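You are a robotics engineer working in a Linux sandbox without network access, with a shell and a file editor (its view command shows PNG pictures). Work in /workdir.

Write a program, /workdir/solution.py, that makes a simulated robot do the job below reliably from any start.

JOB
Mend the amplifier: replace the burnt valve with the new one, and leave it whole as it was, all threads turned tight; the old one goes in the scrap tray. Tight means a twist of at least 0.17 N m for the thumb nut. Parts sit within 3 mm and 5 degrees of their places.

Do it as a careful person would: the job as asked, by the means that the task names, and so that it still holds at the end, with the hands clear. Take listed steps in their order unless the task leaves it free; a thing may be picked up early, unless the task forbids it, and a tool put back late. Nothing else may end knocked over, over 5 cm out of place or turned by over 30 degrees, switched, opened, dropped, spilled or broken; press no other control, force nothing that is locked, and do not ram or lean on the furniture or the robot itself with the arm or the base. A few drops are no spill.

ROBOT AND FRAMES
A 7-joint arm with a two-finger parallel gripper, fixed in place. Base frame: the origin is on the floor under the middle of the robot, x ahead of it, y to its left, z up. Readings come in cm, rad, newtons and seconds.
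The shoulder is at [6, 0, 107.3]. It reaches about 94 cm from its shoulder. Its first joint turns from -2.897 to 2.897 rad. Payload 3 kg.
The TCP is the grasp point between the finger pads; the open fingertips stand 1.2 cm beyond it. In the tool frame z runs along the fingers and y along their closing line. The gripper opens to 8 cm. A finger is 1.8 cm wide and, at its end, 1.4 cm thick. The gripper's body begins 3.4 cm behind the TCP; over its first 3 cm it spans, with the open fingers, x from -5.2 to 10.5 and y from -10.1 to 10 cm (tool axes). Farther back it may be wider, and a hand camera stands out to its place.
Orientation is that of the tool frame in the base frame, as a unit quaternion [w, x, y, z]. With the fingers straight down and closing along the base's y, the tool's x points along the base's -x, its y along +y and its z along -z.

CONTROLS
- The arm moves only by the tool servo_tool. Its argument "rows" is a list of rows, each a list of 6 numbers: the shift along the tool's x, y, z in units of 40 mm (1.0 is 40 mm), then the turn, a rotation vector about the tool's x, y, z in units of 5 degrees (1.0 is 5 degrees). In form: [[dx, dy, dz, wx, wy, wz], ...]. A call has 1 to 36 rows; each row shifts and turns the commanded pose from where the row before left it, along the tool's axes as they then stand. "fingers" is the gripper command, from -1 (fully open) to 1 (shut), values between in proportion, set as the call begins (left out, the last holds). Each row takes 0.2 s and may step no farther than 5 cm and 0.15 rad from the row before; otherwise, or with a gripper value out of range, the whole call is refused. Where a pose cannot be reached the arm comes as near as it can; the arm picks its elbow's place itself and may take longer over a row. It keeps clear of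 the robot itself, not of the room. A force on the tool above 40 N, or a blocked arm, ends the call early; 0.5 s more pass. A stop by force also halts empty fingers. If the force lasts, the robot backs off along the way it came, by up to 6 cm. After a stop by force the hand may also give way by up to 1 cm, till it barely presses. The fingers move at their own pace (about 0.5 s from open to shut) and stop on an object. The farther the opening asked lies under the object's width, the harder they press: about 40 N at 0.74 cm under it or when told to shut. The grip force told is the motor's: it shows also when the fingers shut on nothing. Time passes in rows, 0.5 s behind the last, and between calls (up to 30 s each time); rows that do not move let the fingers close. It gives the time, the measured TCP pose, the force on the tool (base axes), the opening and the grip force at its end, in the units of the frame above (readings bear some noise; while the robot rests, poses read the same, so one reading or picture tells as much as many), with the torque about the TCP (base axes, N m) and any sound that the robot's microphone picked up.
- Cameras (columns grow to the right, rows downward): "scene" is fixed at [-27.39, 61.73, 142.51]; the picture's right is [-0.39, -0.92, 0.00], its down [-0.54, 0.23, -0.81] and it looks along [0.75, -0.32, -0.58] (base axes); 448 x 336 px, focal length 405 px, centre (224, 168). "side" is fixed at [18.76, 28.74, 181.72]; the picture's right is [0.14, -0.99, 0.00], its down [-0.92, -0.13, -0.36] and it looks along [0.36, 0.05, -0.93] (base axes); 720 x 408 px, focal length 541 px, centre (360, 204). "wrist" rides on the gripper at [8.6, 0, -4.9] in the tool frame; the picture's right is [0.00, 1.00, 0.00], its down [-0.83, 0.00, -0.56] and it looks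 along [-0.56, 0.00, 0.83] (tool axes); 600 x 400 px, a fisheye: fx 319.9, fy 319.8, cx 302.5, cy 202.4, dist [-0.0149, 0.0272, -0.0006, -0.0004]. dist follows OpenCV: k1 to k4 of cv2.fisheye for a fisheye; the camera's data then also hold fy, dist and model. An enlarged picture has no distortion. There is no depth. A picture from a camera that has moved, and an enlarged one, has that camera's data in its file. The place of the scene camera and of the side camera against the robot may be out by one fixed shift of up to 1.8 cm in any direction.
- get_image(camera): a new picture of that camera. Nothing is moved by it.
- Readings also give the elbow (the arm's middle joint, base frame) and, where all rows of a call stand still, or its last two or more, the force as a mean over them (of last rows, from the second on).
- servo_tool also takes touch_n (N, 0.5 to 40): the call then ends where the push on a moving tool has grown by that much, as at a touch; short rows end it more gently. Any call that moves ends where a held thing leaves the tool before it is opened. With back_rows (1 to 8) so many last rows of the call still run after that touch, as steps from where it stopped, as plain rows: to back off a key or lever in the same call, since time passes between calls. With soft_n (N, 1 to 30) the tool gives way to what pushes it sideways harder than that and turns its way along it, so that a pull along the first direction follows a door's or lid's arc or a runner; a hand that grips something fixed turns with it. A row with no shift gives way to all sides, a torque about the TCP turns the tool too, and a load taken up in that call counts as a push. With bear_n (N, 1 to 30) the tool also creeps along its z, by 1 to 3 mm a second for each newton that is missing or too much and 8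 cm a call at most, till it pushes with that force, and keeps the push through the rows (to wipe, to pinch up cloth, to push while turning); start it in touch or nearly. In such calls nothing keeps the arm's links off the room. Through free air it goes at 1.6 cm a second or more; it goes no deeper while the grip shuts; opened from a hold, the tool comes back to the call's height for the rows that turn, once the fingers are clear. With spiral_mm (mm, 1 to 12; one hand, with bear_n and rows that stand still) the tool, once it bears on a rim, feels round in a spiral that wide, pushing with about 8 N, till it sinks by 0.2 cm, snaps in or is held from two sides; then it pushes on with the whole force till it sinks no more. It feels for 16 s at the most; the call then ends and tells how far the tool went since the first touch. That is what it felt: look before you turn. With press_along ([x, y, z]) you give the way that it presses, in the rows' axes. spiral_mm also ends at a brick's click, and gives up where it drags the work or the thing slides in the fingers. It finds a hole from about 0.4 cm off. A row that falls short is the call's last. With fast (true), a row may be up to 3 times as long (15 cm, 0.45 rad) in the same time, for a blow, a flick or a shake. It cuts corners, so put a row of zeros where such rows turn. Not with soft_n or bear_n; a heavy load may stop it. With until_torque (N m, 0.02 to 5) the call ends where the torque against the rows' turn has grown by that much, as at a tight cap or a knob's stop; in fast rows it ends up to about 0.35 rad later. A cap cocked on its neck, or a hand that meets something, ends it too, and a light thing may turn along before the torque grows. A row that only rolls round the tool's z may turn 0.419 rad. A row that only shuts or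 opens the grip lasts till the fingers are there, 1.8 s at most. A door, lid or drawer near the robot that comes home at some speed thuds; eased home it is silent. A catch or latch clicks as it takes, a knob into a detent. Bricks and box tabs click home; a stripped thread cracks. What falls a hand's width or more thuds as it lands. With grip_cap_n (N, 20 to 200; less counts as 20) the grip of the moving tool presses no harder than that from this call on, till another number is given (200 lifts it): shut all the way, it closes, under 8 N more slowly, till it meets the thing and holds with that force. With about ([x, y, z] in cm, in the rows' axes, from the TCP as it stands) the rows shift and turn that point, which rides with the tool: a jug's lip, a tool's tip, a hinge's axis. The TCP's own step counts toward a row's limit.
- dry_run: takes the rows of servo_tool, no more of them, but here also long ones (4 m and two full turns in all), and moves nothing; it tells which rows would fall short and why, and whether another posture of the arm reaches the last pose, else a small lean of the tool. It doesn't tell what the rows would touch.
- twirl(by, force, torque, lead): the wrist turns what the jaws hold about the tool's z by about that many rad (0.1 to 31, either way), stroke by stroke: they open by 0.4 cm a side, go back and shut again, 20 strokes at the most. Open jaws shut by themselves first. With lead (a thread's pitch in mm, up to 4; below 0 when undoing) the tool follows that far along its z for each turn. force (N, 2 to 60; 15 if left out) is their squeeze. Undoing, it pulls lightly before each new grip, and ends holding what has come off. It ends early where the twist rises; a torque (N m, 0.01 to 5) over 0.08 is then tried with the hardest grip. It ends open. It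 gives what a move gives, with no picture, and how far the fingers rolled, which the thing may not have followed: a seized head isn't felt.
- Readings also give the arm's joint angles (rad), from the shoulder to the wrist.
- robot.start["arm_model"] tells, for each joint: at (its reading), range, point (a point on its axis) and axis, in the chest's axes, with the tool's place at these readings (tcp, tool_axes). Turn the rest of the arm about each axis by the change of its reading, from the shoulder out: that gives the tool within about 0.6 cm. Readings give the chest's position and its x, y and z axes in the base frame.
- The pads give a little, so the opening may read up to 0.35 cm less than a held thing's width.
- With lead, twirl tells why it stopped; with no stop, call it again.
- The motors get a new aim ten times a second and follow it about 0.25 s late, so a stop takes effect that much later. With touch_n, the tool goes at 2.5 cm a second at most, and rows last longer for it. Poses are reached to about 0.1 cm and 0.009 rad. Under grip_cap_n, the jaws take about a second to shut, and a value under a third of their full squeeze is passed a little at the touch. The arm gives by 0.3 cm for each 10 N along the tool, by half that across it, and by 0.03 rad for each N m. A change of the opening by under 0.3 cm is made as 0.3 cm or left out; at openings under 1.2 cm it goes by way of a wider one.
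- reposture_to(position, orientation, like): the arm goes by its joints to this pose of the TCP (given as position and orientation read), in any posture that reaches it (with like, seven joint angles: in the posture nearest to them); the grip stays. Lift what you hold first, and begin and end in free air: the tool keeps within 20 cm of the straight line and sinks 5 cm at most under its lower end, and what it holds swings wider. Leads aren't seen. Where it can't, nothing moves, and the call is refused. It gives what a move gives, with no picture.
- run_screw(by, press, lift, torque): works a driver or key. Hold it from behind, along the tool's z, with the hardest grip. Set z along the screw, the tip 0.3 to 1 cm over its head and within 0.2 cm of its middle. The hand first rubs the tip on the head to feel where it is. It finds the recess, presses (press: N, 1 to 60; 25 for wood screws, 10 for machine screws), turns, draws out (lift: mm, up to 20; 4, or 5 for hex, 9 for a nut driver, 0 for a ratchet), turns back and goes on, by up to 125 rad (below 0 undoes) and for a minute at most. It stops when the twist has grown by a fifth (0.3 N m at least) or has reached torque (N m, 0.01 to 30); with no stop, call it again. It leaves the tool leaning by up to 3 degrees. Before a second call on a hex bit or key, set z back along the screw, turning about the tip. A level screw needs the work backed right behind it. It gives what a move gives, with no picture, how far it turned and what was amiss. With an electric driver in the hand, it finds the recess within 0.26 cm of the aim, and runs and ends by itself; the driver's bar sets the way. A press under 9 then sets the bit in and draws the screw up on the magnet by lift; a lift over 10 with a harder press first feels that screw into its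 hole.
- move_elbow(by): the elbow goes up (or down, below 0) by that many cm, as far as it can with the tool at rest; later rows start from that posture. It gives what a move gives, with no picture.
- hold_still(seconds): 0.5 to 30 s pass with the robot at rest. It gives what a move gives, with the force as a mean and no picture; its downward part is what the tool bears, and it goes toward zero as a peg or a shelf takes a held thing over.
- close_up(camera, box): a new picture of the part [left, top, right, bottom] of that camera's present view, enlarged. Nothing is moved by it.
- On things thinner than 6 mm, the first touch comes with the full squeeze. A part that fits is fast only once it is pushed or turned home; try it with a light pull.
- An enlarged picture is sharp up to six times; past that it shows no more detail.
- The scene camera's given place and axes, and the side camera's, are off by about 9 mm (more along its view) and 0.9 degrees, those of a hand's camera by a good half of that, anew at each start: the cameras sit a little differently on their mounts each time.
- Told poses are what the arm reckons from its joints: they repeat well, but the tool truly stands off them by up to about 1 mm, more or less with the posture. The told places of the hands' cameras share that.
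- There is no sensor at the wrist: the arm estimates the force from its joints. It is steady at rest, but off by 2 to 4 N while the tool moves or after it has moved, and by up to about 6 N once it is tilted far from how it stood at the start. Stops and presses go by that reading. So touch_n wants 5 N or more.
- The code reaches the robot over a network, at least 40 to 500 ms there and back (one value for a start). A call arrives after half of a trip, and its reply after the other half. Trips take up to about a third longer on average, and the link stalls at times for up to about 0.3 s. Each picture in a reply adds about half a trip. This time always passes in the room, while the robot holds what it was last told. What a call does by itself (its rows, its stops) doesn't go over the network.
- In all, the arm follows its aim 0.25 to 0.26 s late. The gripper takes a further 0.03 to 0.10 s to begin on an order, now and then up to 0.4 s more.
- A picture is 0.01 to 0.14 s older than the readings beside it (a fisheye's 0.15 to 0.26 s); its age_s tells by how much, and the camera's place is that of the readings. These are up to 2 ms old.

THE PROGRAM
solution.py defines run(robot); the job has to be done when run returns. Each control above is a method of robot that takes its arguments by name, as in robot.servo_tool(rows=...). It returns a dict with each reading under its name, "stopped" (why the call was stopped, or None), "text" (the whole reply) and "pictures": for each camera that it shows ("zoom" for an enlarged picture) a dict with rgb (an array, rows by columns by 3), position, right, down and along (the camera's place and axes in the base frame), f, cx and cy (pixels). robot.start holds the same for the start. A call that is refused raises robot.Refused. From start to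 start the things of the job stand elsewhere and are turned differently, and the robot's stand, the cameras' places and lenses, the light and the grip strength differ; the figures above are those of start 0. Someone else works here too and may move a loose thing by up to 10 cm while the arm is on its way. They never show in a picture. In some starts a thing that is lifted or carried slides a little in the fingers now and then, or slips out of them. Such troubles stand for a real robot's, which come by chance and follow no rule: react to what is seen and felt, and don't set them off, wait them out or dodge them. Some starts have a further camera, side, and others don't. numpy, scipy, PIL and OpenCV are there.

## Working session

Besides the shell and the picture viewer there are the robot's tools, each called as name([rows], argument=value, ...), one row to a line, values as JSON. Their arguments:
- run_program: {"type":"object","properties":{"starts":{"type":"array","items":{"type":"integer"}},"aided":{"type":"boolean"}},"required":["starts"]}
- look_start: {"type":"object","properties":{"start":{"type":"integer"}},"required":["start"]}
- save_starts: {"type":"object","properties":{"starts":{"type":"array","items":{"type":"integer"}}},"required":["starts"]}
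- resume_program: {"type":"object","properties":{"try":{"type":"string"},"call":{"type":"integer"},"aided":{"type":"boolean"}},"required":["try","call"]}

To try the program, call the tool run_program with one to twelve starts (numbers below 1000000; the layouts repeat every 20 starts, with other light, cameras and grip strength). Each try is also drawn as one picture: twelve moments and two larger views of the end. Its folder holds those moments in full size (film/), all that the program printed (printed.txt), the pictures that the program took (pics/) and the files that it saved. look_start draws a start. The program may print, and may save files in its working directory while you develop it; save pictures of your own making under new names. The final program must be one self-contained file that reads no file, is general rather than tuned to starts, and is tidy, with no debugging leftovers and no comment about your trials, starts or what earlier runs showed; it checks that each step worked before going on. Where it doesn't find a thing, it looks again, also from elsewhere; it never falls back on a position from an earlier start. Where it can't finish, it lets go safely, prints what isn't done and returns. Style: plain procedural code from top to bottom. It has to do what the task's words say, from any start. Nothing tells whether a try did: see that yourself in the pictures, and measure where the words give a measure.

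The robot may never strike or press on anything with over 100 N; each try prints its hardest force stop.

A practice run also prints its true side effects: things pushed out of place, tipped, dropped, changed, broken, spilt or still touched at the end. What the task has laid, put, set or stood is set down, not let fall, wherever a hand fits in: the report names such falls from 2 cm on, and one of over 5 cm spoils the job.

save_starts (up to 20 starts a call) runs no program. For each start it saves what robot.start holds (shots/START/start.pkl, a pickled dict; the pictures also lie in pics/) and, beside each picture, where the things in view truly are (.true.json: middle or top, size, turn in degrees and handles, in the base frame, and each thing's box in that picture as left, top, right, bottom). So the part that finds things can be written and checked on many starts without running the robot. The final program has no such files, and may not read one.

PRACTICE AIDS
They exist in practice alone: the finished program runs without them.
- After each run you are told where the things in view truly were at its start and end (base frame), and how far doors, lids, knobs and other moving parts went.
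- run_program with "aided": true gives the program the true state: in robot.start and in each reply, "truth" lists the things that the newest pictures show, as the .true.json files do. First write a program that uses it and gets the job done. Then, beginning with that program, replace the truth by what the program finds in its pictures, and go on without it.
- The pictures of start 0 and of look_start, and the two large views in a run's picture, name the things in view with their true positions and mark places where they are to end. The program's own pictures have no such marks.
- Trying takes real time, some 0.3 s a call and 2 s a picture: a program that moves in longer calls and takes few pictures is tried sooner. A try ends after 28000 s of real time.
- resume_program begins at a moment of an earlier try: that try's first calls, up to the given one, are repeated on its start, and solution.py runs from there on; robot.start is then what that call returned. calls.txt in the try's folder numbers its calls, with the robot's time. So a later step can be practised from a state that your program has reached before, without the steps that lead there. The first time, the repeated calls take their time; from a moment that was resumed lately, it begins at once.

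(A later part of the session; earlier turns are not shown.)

run_program(starts=[1000,1001,1002,1003,1004,1005,1006,1007,1008,1009,1010,1011])

```text
start 1000: the program ran to its end; ended at 1289 s after 447 calls; force stops 0; side effects: none; picture: runs/044_start1000/film.png
truly, at the start (base frame, cm): retainer bar middle [53.3, 39.8, 88.4], turned -45.0 degrees; valve middle [50.7, 42.3, 83.2], turned -45.0 degrees; valve middle [25.7, 62.0, 75.5], turned 104.0 degrees; thumb nut middle [46.7, 46.3, 89.5], turned -45.0 degrees; thumb nut middle [59.8, 33.3, 89.5], turned -45.0 degrees; burnt valve middle [55.8, 37.3, 83.2], turned -45.0 degrees; scrap tray top [70.9, 20.7, 74.4], turned -45.0 degrees; valve amplifier middle [55.6, 42.1, 82.1], turned -45.0 degrees
truly, at the end (base frame, cm): retainer bar middle [53.2, 39.8, 88.4], turned -45.0 degrees; valve middle [50.6, 42.3, 83.2], turned -45.0 degrees; valve middle [55.7, 37.2, 83.2], turned 89.0 degrees; thumb nut middle [46.7, 46.3, 89.5], turned -78.0 degrees; thumb nut middle [59.7, 33.3, 89.5], turned 121.0 degrees; burnt valve middle [70.2, 20.0, 75.9], turned -47.0 degrees; scrap tray top [70.9, 20.7, 74.4], turned -45.0 degrees; scrap tray middle [70.9, 20.7, 75.5], turned -45.0 degrees; valve amplifier middle [55.5, 42.1, 82.1], turned -45.0 degrees; amplifier leaflet middle [78.9, 60.9, 87.3], turned -36.0 degrees
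Setback: the left nut slipped out of the fingers
The amplifier is mended.

start 1001: the program ran to its end; ended at 1274 s after 424 calls; force stops 0; side effects: none; picture: runs/044_start1001/film.png
truly, at the start (base frame, cm): retainer bar middle [32.8, -46.2, 88.4], turned -135.0 degrees; valve middle [35.3, -43.6, 83.2], turned -135.0 degrees; valve middle [36.6, -25.4, 75.5], turned -147.0 degrees; thumb nut middle [39.3, -39.7, 89.5], turned -135.0 degrees; thumb nut middle [26.3, -52.7, 89.5], turned -135.0 degrees; burnt valve middle [30.2, -48.7, 83.2], turned -135.0 degrees; scrap tray top [13.7, -63.8, 74.4], turned -135.0 degrees
truly, at the end (base frame, cm): retainer bar middle [32.7, -46.1, 88.4], turned -135.0 degrees; valve middle [35.3, -43.5, 83.2], turned -135.0 degrees; valve middle [30.2, -48.6, 83.2], turned -1.0 degrees; thumb nut middle [39.2, -39.6, 89.5], turned -64.0 degrees; thumb nut middle [26.2, -52.6, 89.5], turned -79.0 degrees; burnt valve middle [14.5, -64.3, 75.9], turned 61.0 degrees; scrap tray top [13.7, -63.8, 74.4], turned -135.0 degrees; scrap tray middle [13.7, -63.8, 75.5], turned -135.0 degrees; valve amplifier middle [35.1, -48.4, 82.1], turned -135.0 degrees; amplifier leaflet middle [59.7, -59.1, 87.3], turned -135.0 degrees
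The amplifier is mended.

start 1002: the program ran to its end; ended at 1299 s after 411 calls; force stops 0; side effects: none; picture: runs/044_start1002/film.png
truly, at the start (base frame, cm): retainer bar middle [63.9, 22.1, 88.4], turned -45.0 degrees; valve middle [61.3, 24.7, 83.2], turned -45.0 degrees; valve middle [53.3, 15.8, 75.5], turned -43.0 degrees; thumb nut middle [57.3, 28.6, 89.5], turned -45.0 degrees; thumb nut middle [70.4, 15.6, 89.5], turned -45.0 degrees; burnt valve middle [66.4, 19.6, 83.2], turned -45.0 degrees; scrap tray top [81.5, 3.0, 74.4], turned -45.0 degrees
truly, at the end (base frame, cm): retainer bar middle [63.7, 22.1, 88.4], turned -45.0 degrees; valve middle [61.2, 24.7, 83.2], turned -45.0 degrees; valve middle [66.3, 19.6, 83.2], turned -91.0 degrees; thumb nut middle [57.3, 28.6, 89.5], turned -50.0 degrees; thumb nut middle [70.2, 15.6, 89.5], turned 21.0 degrees; burnt valve middle [81.6, 3.1, 75.9], turned 144.0 degrees; scrap tray top [81.5, 3.0, 74.4], turned -45.0 degrees; valve amplifier middle [66.1, 24.4, 82.1], turned -45.0 degrees; valve holder middle [43.3, 37.0, 75.1], turned -45.0 degrees; amplifier leaflet middle [79.4, 48.6, 87.3], turned -63.0 degrees; scrap tray middle [81.5, 3.0, 75.5], turned -45.0 degrees
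The amplifier is mended.

start 1003: the program ran to its end; ended at 1292 s after 410 calls; force stops 0; side effects: none; picture: runs/044_start1003/film.png
truly, at the start (base frame, cm): retainer bar middle [56.8, 29.2, 88.4], turned -45.0 degrees; valve middle [54.2, 31.7, 83.2], turned -45.0 degrees; valve middle [38.5, 52.5, 75.5], turned -93.0 degrees; thumb nut middle [50.3, 35.7, 89.5], turned -45.0 degrees; thumb nut middle [63.3, 22.7, 89.5], turned -45.0 degrees; burnt valve middle [59.3, 26.7, 83.2], turned -45.0 degrees; scrap tray top [74.5, 10.1, 74.4], turned -45.0 degrees; valve holder middle [36.3, 44.1, 75.1], turned -45.0 degrees; knurled bushing middle [13.7, 58.7, 74.4], turned -45.0 degrees; knurled bushing middle [10.0, 55.0, 74.4], turned -45.0 degrees; knurled bushing middle [10.0, 62.4, 74.4], turned -45.0 degrees; knurled bushing middle [6.4, 58.7, 74.4], turned -45.0 degrees
truly, at the end (base frame, cm): retainer bar middle [56.8, 29.1, 88.4], turned -45.0 degrees; valve middle [54.2, 31.7, 83.2], turned -45.0 degrees; valve middle [59.3, 26.6, 83.2], turned -89.0 degrees; thumb nut middle [50.2, 35.7, 89.5], turned 124.0 degrees; thumb nut middle [63.2, 22.7, 89.5], turned 121.0 degrees; burnt valve middle [74.5, 10.4, 75.9], turned 147.0 degrees; scrap tray top [74.5, 10.1, 74.4], turned -45.0 degrees; scrap tray middle [74.5, 10.1, 75.5], turned -45.0 degrees; valve amplifier middle [59.1, 31.5, 82.1], turned -45.0 degrees; amplifier leaflet middle [83.8, 41.2, 87.3], turned -52.0 degrees
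The amplifier is mended.

start 1004: the program ran to its end; ended at 1305 s after 430 calls; force stops 0; side effects: none; picture: runs/044_start1004/film.png
truly, at the start (base frame, cm): retainer bar middle [49.7, 29.2, 88.4], turned -45.0 degrees; valve middle [47.2, 31.7, 83.2], turned -45.0 degrees; valve middle [33.6, 47.6, 75.5], turned 55.0 degrees; thumb nut middle [43.2, 35.7, 89.5], turned -45.0 degrees; thumb nut middle [56.2, 22.7, 89.5], turned -45.0 degrees; burnt valve middle [52.3, 26.6, 83.2], turned -45.0 degrees; scrap tray top [67.4, 10.1, 74.4], turned -45.0 degrees; valve holder middle [29.2, 44.0, 75.1], turned -45.0 degrees; valve amplifier middle [52.0, 31.5, 82.1], turned -45.0 degrees
truly, at the end (base frame, cm): retainer bar middle [49.7, 29.1, 88.4], turned -45.0 degrees; valve middle [47.1, 31.7, 83.2], turned -45.0 degrees; valve middle [52.2, 26.6, 83.2], turned 134.0 degrees; thumb nut middle [43.2, 35.7, 89.5], turned 63.0 degrees; thumb nut middle [56.1, 22.6, 89.5], turned 108.0 degrees; burnt valve middle [67.4, 10.1, 75.9], turned 148.0 degrees; scrap tray top [67.4, 10.1, 74.4], turned -45.0 degrees; valve amplifier middle [52.0, 31.5, 82.1], turned -45.0 degrees; valve holder middle [29.2, 44.1, 75.1], turned -45.0 degrees; amplifier leaflet middle [72.7, 43.4, 87.3], turned -52.0 degrees; scrap tray middle [67.4, 10.1, 75.5], turned -45.0 degrees
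The amplifier is mended.

start 1005: the program ran to its end; ended at 1392 s after 436 calls; force stops 0; side effects: none; picture: runs/044_start1005/film.png
truly, at the start (base frame, cm): retainer bar middle [36.3, -49.7, 88.4], turned -135.0 degrees; valve middle [38.8, -47.1, 83.2], turned -135.0 degrees; valve middle [58.4, -35.4, 75.5], turned -165.0 degrees; thumb nut middle [42.8, -43.2, 89.5], turned -135.0 degrees; thumb nut middle [29.8, -56.2, 89.5], turned -135.0 degrees; burnt valve middle [33.7, -52.2, 83.2], turned -135.0 degrees; scrap tray top [17.2, -67.4, 74.4], turned -135.0 degrees; valve holder middle [51.1, -29.2, 75.1], turned -135.0 degrees; valve amplifier middle [38.6, -52.0, 82.1], turned -135.0 degrees
truly, at the end (base frame, cm): retainer bar middle [36.4, -49.7, 88.4], turned -135.0 degrees; valve middle [38.8, -47.1, 83.2], turned -135.0 degrees; valve middle [33.7, -52.2, 83.2], turned 179.0 degrees; thumb nut middle [42.8, -43.2, 89.5], turned -144.0 degrees; thumb nut middle [29.8, -56.2, 89.5], turned -44.0 degrees; burnt valve middle [17.7, -67.8, 75.9], turned 58.0 degrees; scrap tray top [17.2, -67.4, 74.4], turned -135.0 degrees; valve amplifier middle [38.6, -52.0, 82.1], turned -135.0 degrees; amplifier leaflet middle [48.3, -74.5, 87.3], turned -133.0 degrees; scrap tray middle [17.2, -67.4, 75.5], turned -135.0 degrees; valve holder middle [51.1, -29.2, 75.1], turned -135.0 degrees
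The amplifier is mended.

start 1006: the program ran to its end; ended at 1287 s after 416 calls; force stops 0; side effects: none; picture: runs/044_start1006/film.png
truly, at the start (base frame, cm): retainer bar middle [49.7, 29.2, 88.4], turned -45.0 degrees; valve middle [47.2, 31.7, 83.2], turned -45.0 degrees; valve middle [27.2, 32.0, 75.5], turned -171.0 degrees; thumb nut middle [43.2, 35.7, 89.5], turned -45.0 degrees; thumb nut middle [56.2, 22.7, 89.5], turned -45.0 degrees; burnt valve middle [52.3, 26.6, 83.2], turned -45.0 degrees; scrap tray top [67.4, 10.1, 74.4], turned -45.0 degrees; valve amplifier middle [52.0, 31.5, 82.1], turned -45.0 degrees; valve holder middle [29.2, 44.0, 75.1], turned -45.0 degrees
truly, at the end (base frame, cm): retainer bar middle [49.7, 29.2, 88.4], turned -45.0 degrees; valve middle [47.1, 31.7, 83.2], turned -45.0 degrees; valve middle [52.2, 26.6, 83.2], turned 89.0 degrees; thumb nut middle [43.1, 35.6, 89.5], turned 68.0 degrees; thumb nut middle [56.1, 22.6, 89.5], turned 112.0 degrees; burnt valve middle [67.6, 10.5, 75.9], turned 147.0 degrees; scrap tray top [67.4, 10.1, 74.4], turned -45.0 degrees; valve amplifier middle [51.9, 31.5, 82.1], turned -45.0 degrees; valve holder middle [29.2, 44.1, 75.1], turned -45.0 degrees; amplifier leaflet middle [75.9, 44.4, 87.3], turned -52.0 degrees; scrap tray middle [67.4, 10.1, 75.5], turned -45.0 degrees
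Setback: the bar slipped out of the fingers
The amplifier is mended.

start 1007: the program ran to its end; ended at 1429 s after 469 calls; force stops 0; side effects: none; picture: runs/044_start1007/film.png
truly, at the start (base frame, cm): retainer bar middle [39.8, -60.3, 88.4], turned -135.0 degrees; valve middle [42.4, -57.8, 83.2], turned -135.0 degrees; valve middle [53.4, -39.2, 75.5], turned 72.0 degrees; thumb nut middle [46.3, -53.8, 89.5], turned -135.0 degrees; thumb nut middle [33.3, -66.8, 89.5], turned -135.0 degrees; burnt valve middle [37.3, -62.8, 83.2], turned -135.0 degrees; scrap tray top [20.7, -78.0, 74.4], turned -135.0 degrees
truly, at the end (base frame, cm): retainer bar middle [39.8, -60.3, 88.4], turned -135.0 degrees; valve middle [42.3, -57.7, 83.2], turned -135.0 degrees; valve middle [37.2, -62.7, 83.2], turned -46.0 degrees; thumb nut middle [46.3, -53.7, 89.5], turned 0.0 degrees; thumb nut middle [33.3, -66.7, 89.5], turned -47.0 degrees; burnt valve middle [21.2, -77.3, 75.9], turned 58.0 degrees; scrap tray top [20.7, -78.0, 74.4], turned -135.0 degrees; valve amplifier middle [42.1, -62.5, 82.1], turned -135.0 degrees; scrap tray middle [20.7, -78.0, 75.5], turned -135.0 degrees; amplifier leaflet middle [54.8, -85.8, 87.3], turned -148.0 degrees
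The amplifier is mended.

start 1008: the program ran to its end; ended at 1402 s after 434 calls; force stops 0; side effects: none; picture: runs/044_start1008/film.png
truly, at the start (base frame, cm): retainer bar middle [67.4, 18.6, 88.4], turned -45.0 degrees; valve middle [64.8, 21.1, 83.2], turned -45.0 degrees; valve middle [57.9, 36.9, 75.5], turned -169.0 degrees; thumb nut middle [60.9, 25.1, 89.5], turned -45.0 degrees; thumb nut middle [73.9, 12.1, 89.5], turned -45.0 degrees; burnt valve middle [69.9, 16.0, 83.2], turned -45.0 degrees; scrap tray top [85.1, -0.5, 74.4], turned -45.0 degrees; knurled bushing middle [20.7, 44.4, 74.4], turned -45.0 degrees; knurled bushing middle [24.3, 48.1, 74.4], turned -45.0 degrees; knurled bushing middle [17.0, 48.1, 74.4], turned -45.0 degrees; knurled bushing middle [20.7, 51.8, 74.4], turned -45.0 degrees; bone nut middle [13.7, 54.7, 75.1], turned 45.0 degrees
truly, at the end (base frame, cm): retainer bar middle [67.3, 18.6, 88.4], turned -45.0 degrees; valve middle [64.8, 21.1, 83.2], turned -45.0 degrees; valve middle [69.9, 16.0, 83.2], turned -91.0 degrees; thumb nut middle [60.8, 25.1, 89.5], turned -76.0 degrees; thumb nut middle [73.8, 12.0, 89.5], turned -105.0 degrees; burnt valve middle [84.7, -0.4, 75.9], turned 134.0 degrees; scrap tray top [85.1, -0.5, 74.4], turned -45.0 degrees; valve amplifier middle [69.7, 20.9, 82.1], turned -45.0 degrees; scrap tray middle [85.1, -0.5, 75.5], turned -45.0 degrees; valve holder middle [46.9, 33.4, 75.1], turned -45.0 degrees; amplifier leaflet middle [82.7, 46.5, 87.3], turned -25.0 degrees
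The amplifier is mended.

start 1009: the program ran to its end; ended at 1319 s after 442 calls; force stops 0; side effects: none; picture: runs/044_start1009/film.png
truly, at the start (base frame, cm): retainer bar middle [63.9, 43.3, 88.4], turned -45.0 degrees; valve middle [61.3, 45.9, 83.2], turned -45.0 degrees; valve middle [43.5, 46.1, 75.5], turned -20.0 degrees; thumb nut middle [57.3, 49.9, 89.5], turned -45.0 degrees; thumb nut middle [70.4, 36.8, 89.5], turned -45.0 degrees; burnt valve middle [66.4, 40.8, 83.2], turned -45.0 degrees; scrap tray top [81.5, 24.3, 74.4], turned -45.0 degrees
truly, at the end (base frame, cm): retainer bar middle [63.9, 43.3, 88.4], turned -45.0 degrees; valve middle [61.3, 45.9, 83.2], turned -45.0 degrees; valve middle [66.4, 40.8, 83.2], turned -46.0 degrees; thumb nut middle [57.3, 49.8, 89.5], turned 100.0 degrees; thumb nut middle [70.3, 36.8, 89.5], turned -12.0 degrees; burnt valve middle [81.7, 25.0, 75.9], turned 117.0 degrees; scrap tray top [81.5, 24.3, 74.4], turned -45.0 degrees; valve amplifier middle [66.1, 45.7, 82.1], turned -45.0 degrees; scrap tray middle [81.5, 24.3, 75.5], turned -45.0 degrees; valve holder middle [47.8, 42.7, 75.1], turned -7.0 degrees; amplifier leaflet middle [93.6, 63.4, 87.3], turned -43.0 degrees
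The amplifier is mended.

start 1010: the program ran to its end; ended at 1411 s after 417 calls; force stops 0; side effects: none; picture: runs/044_start1010/film.png
truly, at the start (base frame, cm): retainer bar middle [56.8, 29.2, 88.4], turned -45.0 degrees; valve middle [54.2, 31.7, 83.2], turned -45.0 degrees; valve middle [36.2, 29.5, 75.5], turned -60.0 degrees; thumb nut middle [50.3, 35.7, 89.5], turned -45.0 degrees; thumb nut middle [63.3, 22.7, 89.5], turned -45.0 degrees; burnt valve middle [59.3, 26.6, 83.2], turned -45.0 degrees; scrap tray top [74.5, 10.1, 74.4], turned -45.0 degrees; valve holder middle [32.2, 34.2, 75.1], turned -49.0 degrees
truly, at the end (base frame, cm): retainer bar middle [56.8, 29.2, 88.4], turned -45.0 degrees; valve middle [54.2, 31.7, 83.2], turned -45.0 degrees; valve middle [59.3, 26.6, 83.2], turned 44.0 degrees; thumb nut middle [50.3, 35.7, 89.5], turned 125.0 degrees; thumb nut middle [63.2, 22.7, 89.5], turned -12.0 degrees; burnt valve middle [74.4, 10.0, 75.9], turned 150.0 degrees; scrap tray top [74.5, 10.1, 74.4], turned -45.0 degrees; valve amplifier middle [59.1, 31.5, 82.1], turned -45.0 degrees; valve holder middle [32.3, 34.2, 75.1], turned -49.0 degrees; amplifier leaflet middle [78.1, 53.8, 87.3], turned -42.0 degrees; scrap tray middle [74.5, 10.1, 75.5], turned -45.0 degrees
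The amplifier is mended.

start 1011: the program ran to its end; ended at 1402 s after 421 calls; force stops 0; side effects: none; picture: runs/044_start1011/film.png
truly, at the start (base frame, cm): retainer bar middle [56.8, 22.1, 88.4], turned -45.0 degrees; valve middle [54.2, 24.7, 83.2], turned -45.0 degrees; valve middle [38.0, 48.0, 75.5], turned -58.0 degrees; thumb nut middle [50.3, 28.6, 89.5], turned -45.0 degrees; thumb nut middle [63.3, 15.6, 89.5], turned -45.0 degrees; burnt valve middle [59.3, 19.6, 83.2], turned -45.0 degrees; scrap tray top [74.5, 3.0, 74.4], turned -45.0 degrees; knurled bushing middle [13.7, 51.6, 74.4], turned -45.0 degrees; valve holder middle [42.6, 45.0, 75.1], turned -71.0 degrees; knurled bushing middle [10.0, 47.9, 74.4], turned -45.0 degrees; knurled bushing middle [10.0, 55.3, 74.4], turned -45.0 degrees; knurled bushing middle [6.4, 51.6, 74.4], turned -45.0 degrees
truly, at the end (base frame, cm): retainer bar middle [56.7, 22.1, 88.4], turned -45.0 degrees; valve middle [54.1, 24.6, 83.2], turned -45.0 degrees; valve middle [59.2, 19.5, 83.2], turned -136.0 degrees; thumb nut middle [50.2, 28.6, 89.5], turned 72.0 degrees; thumb nut middle [63.1, 15.6, 89.5], turned 12.0 degrees; burnt valve middle [75.1, 2.6, 75.9], turned -45.0 degrees; scrap tray top [74.5, 3.0, 74.4], turned -45.0 degrees; valve amplifier middle [59.0, 24.4, 82.1], turned -45.0 degrees; scrap tray middle [74.5, 3.0, 75.5], turned -45.0 degrees; amplifier leaflet middle [76.8, 40.0, 87.3], turned -48.0 degrees; valve holder middle [42.6, 45.0, 75.1], turned -71.0 degrees
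The amplifier is mended.
```

View /workdir/runs/044_start1006/film.png

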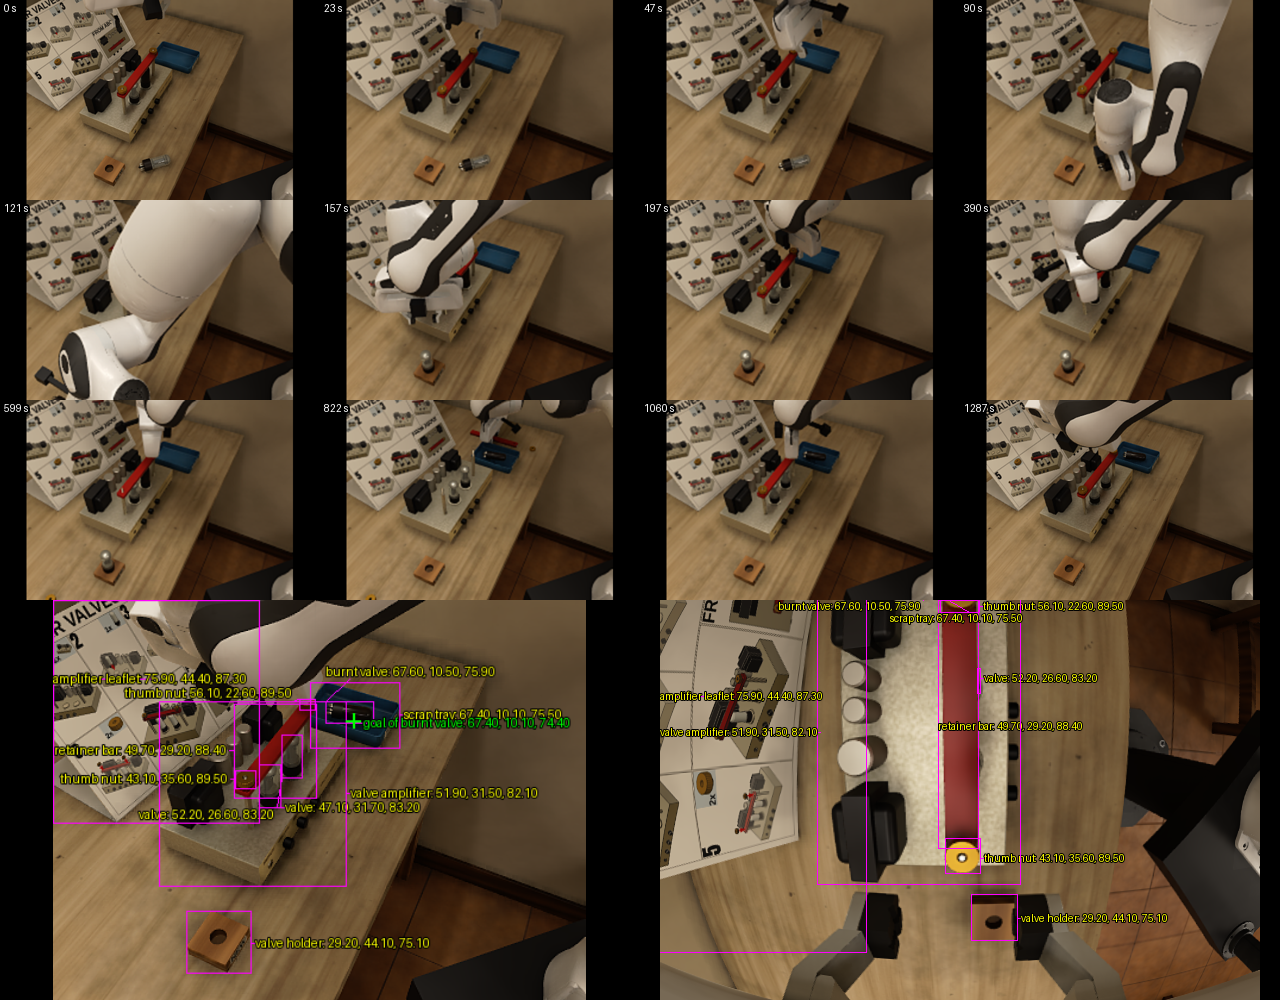

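```bash
cd /workdir; ls runs/044_start1006 runs/044_start1006/film; cat runs/044_start1006/printed.txt
```

```text
runs/044_start1006:
calls.txt
film
film.png
pics
printed.txt
solution.py

runs/044_start1006/film:
00_0s.png
01_23s.png
02_47s.png
03_90s.png
04_121s.png
05_157s.png
06_197s.png
07_390s.png
08_599s.png
09_822s.png
10_1060s.png
11_1287s.png
Setback: the bar slipped out of the fingers
The amplifier is mended.
```

```bash
cd /workdir && python3 dev/pics.py 042_start121 'find_burnt|check_grip.*plug|sight.*stand_new' 3 420 2>&1 | tail -3; cat dev/pics.py | head -30
```

```text
  File "/workdir/dev/mont.py", line 10, in mont
    H=max(i.shape[0] for i in ims);W=max(i.shape[1] for i in ims)
ValueError: max() iterable argument is empty
"""pics.py run who-substring|numbers [cols size] -> tmp/m.png"""
import sys; sys.path.insert(0,'/workdir/dev')
from lib import *
def pick(run,key):
    fs=sorted(glob.glob(run+'/p[0-9]*.pkl'))
    if re.fullmatch(r'[0-9,]+',key): return [f for f in fs if int(os.path.basename(f)[1:-4]) in map(int,key.split(','))]
    return [f for f in fs if re.search(key,loadp(f)[1]['who'])]
if __name__=='__main__':
    ims=[]
    for run in sys.argv[1].split(','):
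      for f in pick(run,sys.argv[2]):
        p,st=loadp(f); im=bgr(p['rgb']); im=np.clip(im*(110/max(np.median(im),40)),0,255).astype(np.uint8)
        cv2.putText(im,os.path.basename(f)[1:-4]+' '+st['who'].replace('look_past<','').replace('<carry_out','')[5:50],(3,18),0,0.6,(0,255,255),2); ims.append(im)
    mont(ims,'/workdir/tmp/m.png',int(sys.argv[3]) if len(sys.argv)>3 else 4,int(sys.argv[4]) if len(sys.argv)>4 else 400)
```

```bash
cd /workdir && python3 dev/pics.py runs/042_start121 'find_burnt|check_grip|look_at<sight<locate<lay_ready<stand_new' 3 500 2>&1 | tail -3
```

```text
(no output)
```

View /workdir/tmp/m.png

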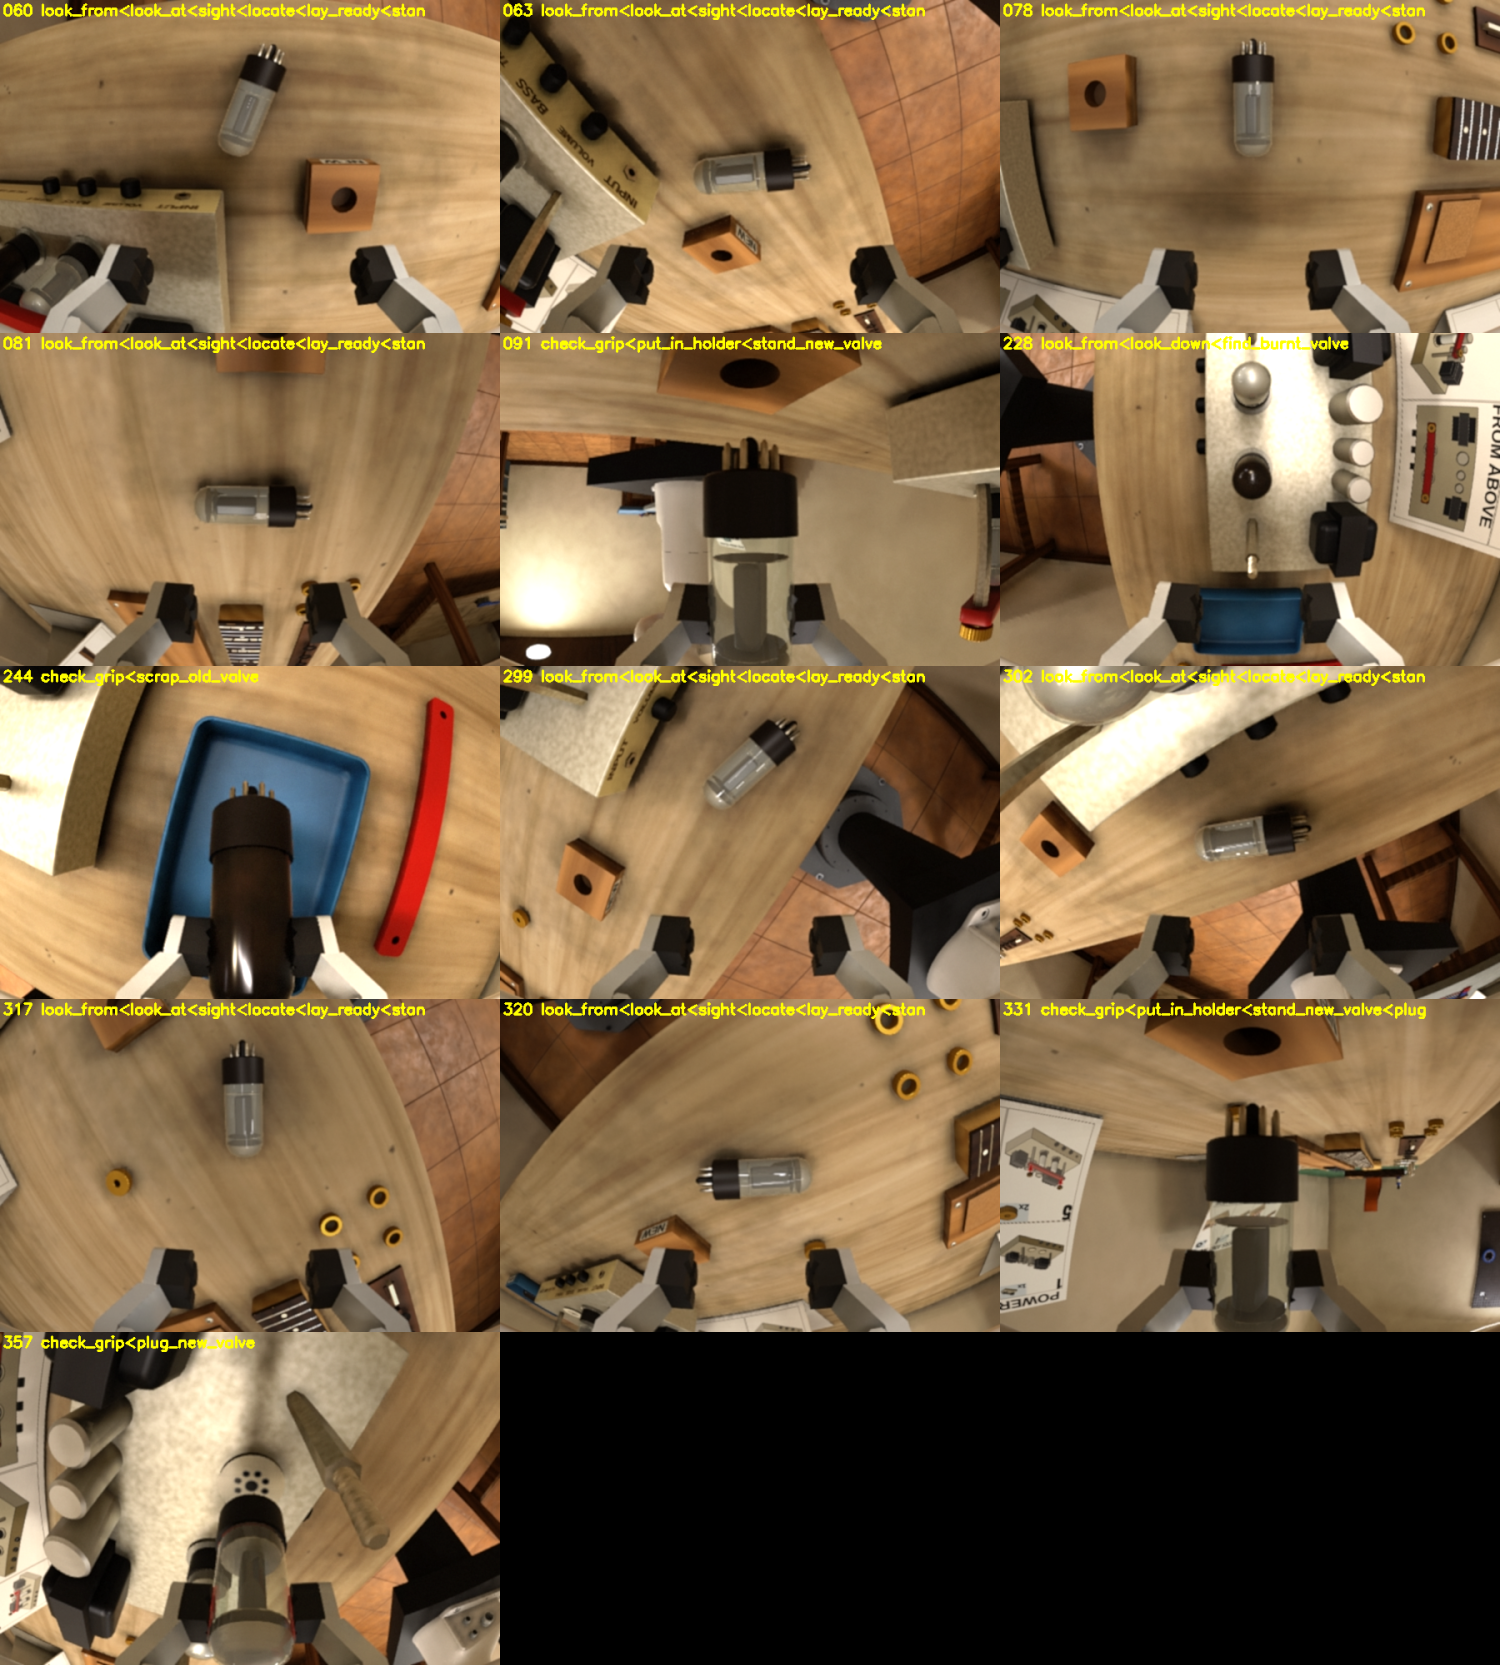

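```bash
cd /workdir && cat tmp/mc.py | head -90; nproc
```

```text
import sys,os; os.environ['OMP_NUM_THREADS']='1'; os.environ['OPENBLAS_NUM_THREADS']='1'; sys.path.insert(0,'/workdir/dev')
from lib import *
import time, multiprocessing as mp
m=sol()
class U(pickle.Unpickler):
    def persistent_load(self,k): return getattr(m,k)
def scene(run,index):
    st=U(open(f'{run}/state_{index:02d}.pkl','rb')).load(); vars(m.S).update(st['S']); m.S.setbacks=0; m.S.holding=None
RUNS=[r for r in sorted(glob.glob('runs/038_start*')+glob.glob('runs/035_start*')) if os.path.exists(r+'/state_13.pkl')]
def case(seed):
    rng=np.random.default_rng(seed); run=RUNS[rng.integers(len(RUNS))]
    name,index=[('left nut',6),('right nut',7),('left nut',13),('bar',8),('bar',12),('new valve',11),('old valve',10),('new valve',4)][seed%8]
    scene(run,index); S=m.S; S.fitted.discard(name); sort=m.FORMS[name][0]
    if name=='old valve' : pass
    cloud=m.obstacles(name); H=m.on_bench(S.things['holder'].position)
    for _ in range(3000):
        r=rng.random(); side=-1 if name in('left nut','new valve') else 1 if name in ('right nut','old valve') else rng.choice([-1,1])
        if r<0.45: u,v=side*rng.uniform(-3,15),rng.uniform(-11,-4.5); floor=0
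        elif r<0.62: u,v=side*rng.uniform(15,21),rng.uniform(-7,5); floor=0
        elif r<0.8: u,v=H[0]+rng.uniform(-8,8),H[1]+rng.uniform(-8,8); floor=0
        else: u,v=side*rng.uniform(0,14.5),rng.uniform(-4,1.5); floor=5.5
        form=sort; dip=0; heading=S.back+math.pi/2+(rng.normal(0,0.2) if sort is m.BAR else rng.uniform(0,6.3))
        if sort is m.NUT: dip=rng.choice([90,90,-90,0])*m.DEG
        if sort is m.BAR and rng.random()<0.2: form=m.BAR_ON_EDGE
        fr=m.lying(heading,dip); it=m.thing(form,m.bench(u,v,floor+m.depth_of(form,fr)),fr)
        walls=cloud[cloud[:,2]>S.origin[2]+floor+0.05]
        U_,V_,_=m.on_bench(m.points_of(it)).T
        if floor==0 and ((abs(U_)<15)&(V_>-4.2)&(V_<12.5)).any(): continue
        if m.cKDTree(walls).query(m.points_of(it))[0].min()<0.42 or m.from_edge(m.points_of(it)).min()<0.5: continue
        if any(m.room_for(o,m.points_of(it))<0.01 for n,o in S.things.items() if n!=name): continue
        break
    else: return None
    S.things[name]=it
    return run,index,name,(round(u,1),round(v,1),floor,round((heading-S.back)/m.DEG+90)%360,round(dip/m.DEG),'edge' if form is m.BAR_ON_EDGE else '')
def trial(seed):
    c=case(seed)
    if c is None: return None
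    name=c[2]; S=m.S; t=time.process_time(); acts=''
    class Done(Exception): pass
    def pick_up(n,pose):
        nonlocal acts
        if n==name: acts+='G'; raise Done
        acts+='o'; del S.things[n]
    def nudge(n,pose,stroke):
        nonlocal acts
        it=S.things[n]; base=m.lying(m.angles_of(it.frame)[0])
        if it.sort is m.BAR_ON_EDGE and np.linalg.norm(stroke)<1.81 and abs(stroke@base[:,1])>1.79: acts+='T'; S.things[n]=m.thing(m.BAR,it.position+0.1*stroke-0.7*m.UP,it.frame); return
        acts+='n'; s=stroke@base
        if it.sort.outline is m.valve_outline: s[1]/=2
        if it.sort is m.NUT and not m.stands(it): s[1]/=2
        it.position=it.position+base@s
    m.pick_up,m.nudge=pick_up,nudge; m.locate=lambda n:S.things[n]; m.park=lambda *a:None
    fails=0
    for k in range(9):
        try: m.take_anyhow(name)
        except Done: return seed,c,acts,True,time.process_time()-t
        except m.Mishap:
            acts+='x'; fails+=1
            if fails>1: break
            S.things[name].position=S.things[name].position+np.random.default_rng(k).normal(0,0.05,3)*[1,1,0]; S.setbacks=2
    return seed,c,acts,False,time.process_time()-t
if __name__=='__main__':
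    seeds=range(int(sys.argv[1])) if sys.argv[1].isdigit() else [int(x) for x in sys.argv[1].split(',') if x]
    with mp.Pool(os.cpu_count()) as p: R=[r for r in p.map(trial,seeds,1) if r]
    from collections import Counter
    for key in ('nut','bar','valve'):
        r=[x for x in R if x[1][2].endswith(key)]
        if r: print(key,len(r),'fail',sum(not x[3] for x in r),Counter(x[2] for x in r if x[3]).most_common(7),'cpu max %.0f'%max(x[4] for x in r))
    bad=[x for x in R if not x[3]]
    for key in ('nut','bar','valve'):
        print(key,' | '.join('%d:%s %s'%(x[0],' '.join(map(str,x[1][3])),x[2]) for x in sorted(bad,key=lambda x:x[1][3][2]) if x[1][2].endswith(key))[:1800])
    open('tmp/bad.txt','w').write(','.join(str(x[0]) for x in bad)+',')
2
```

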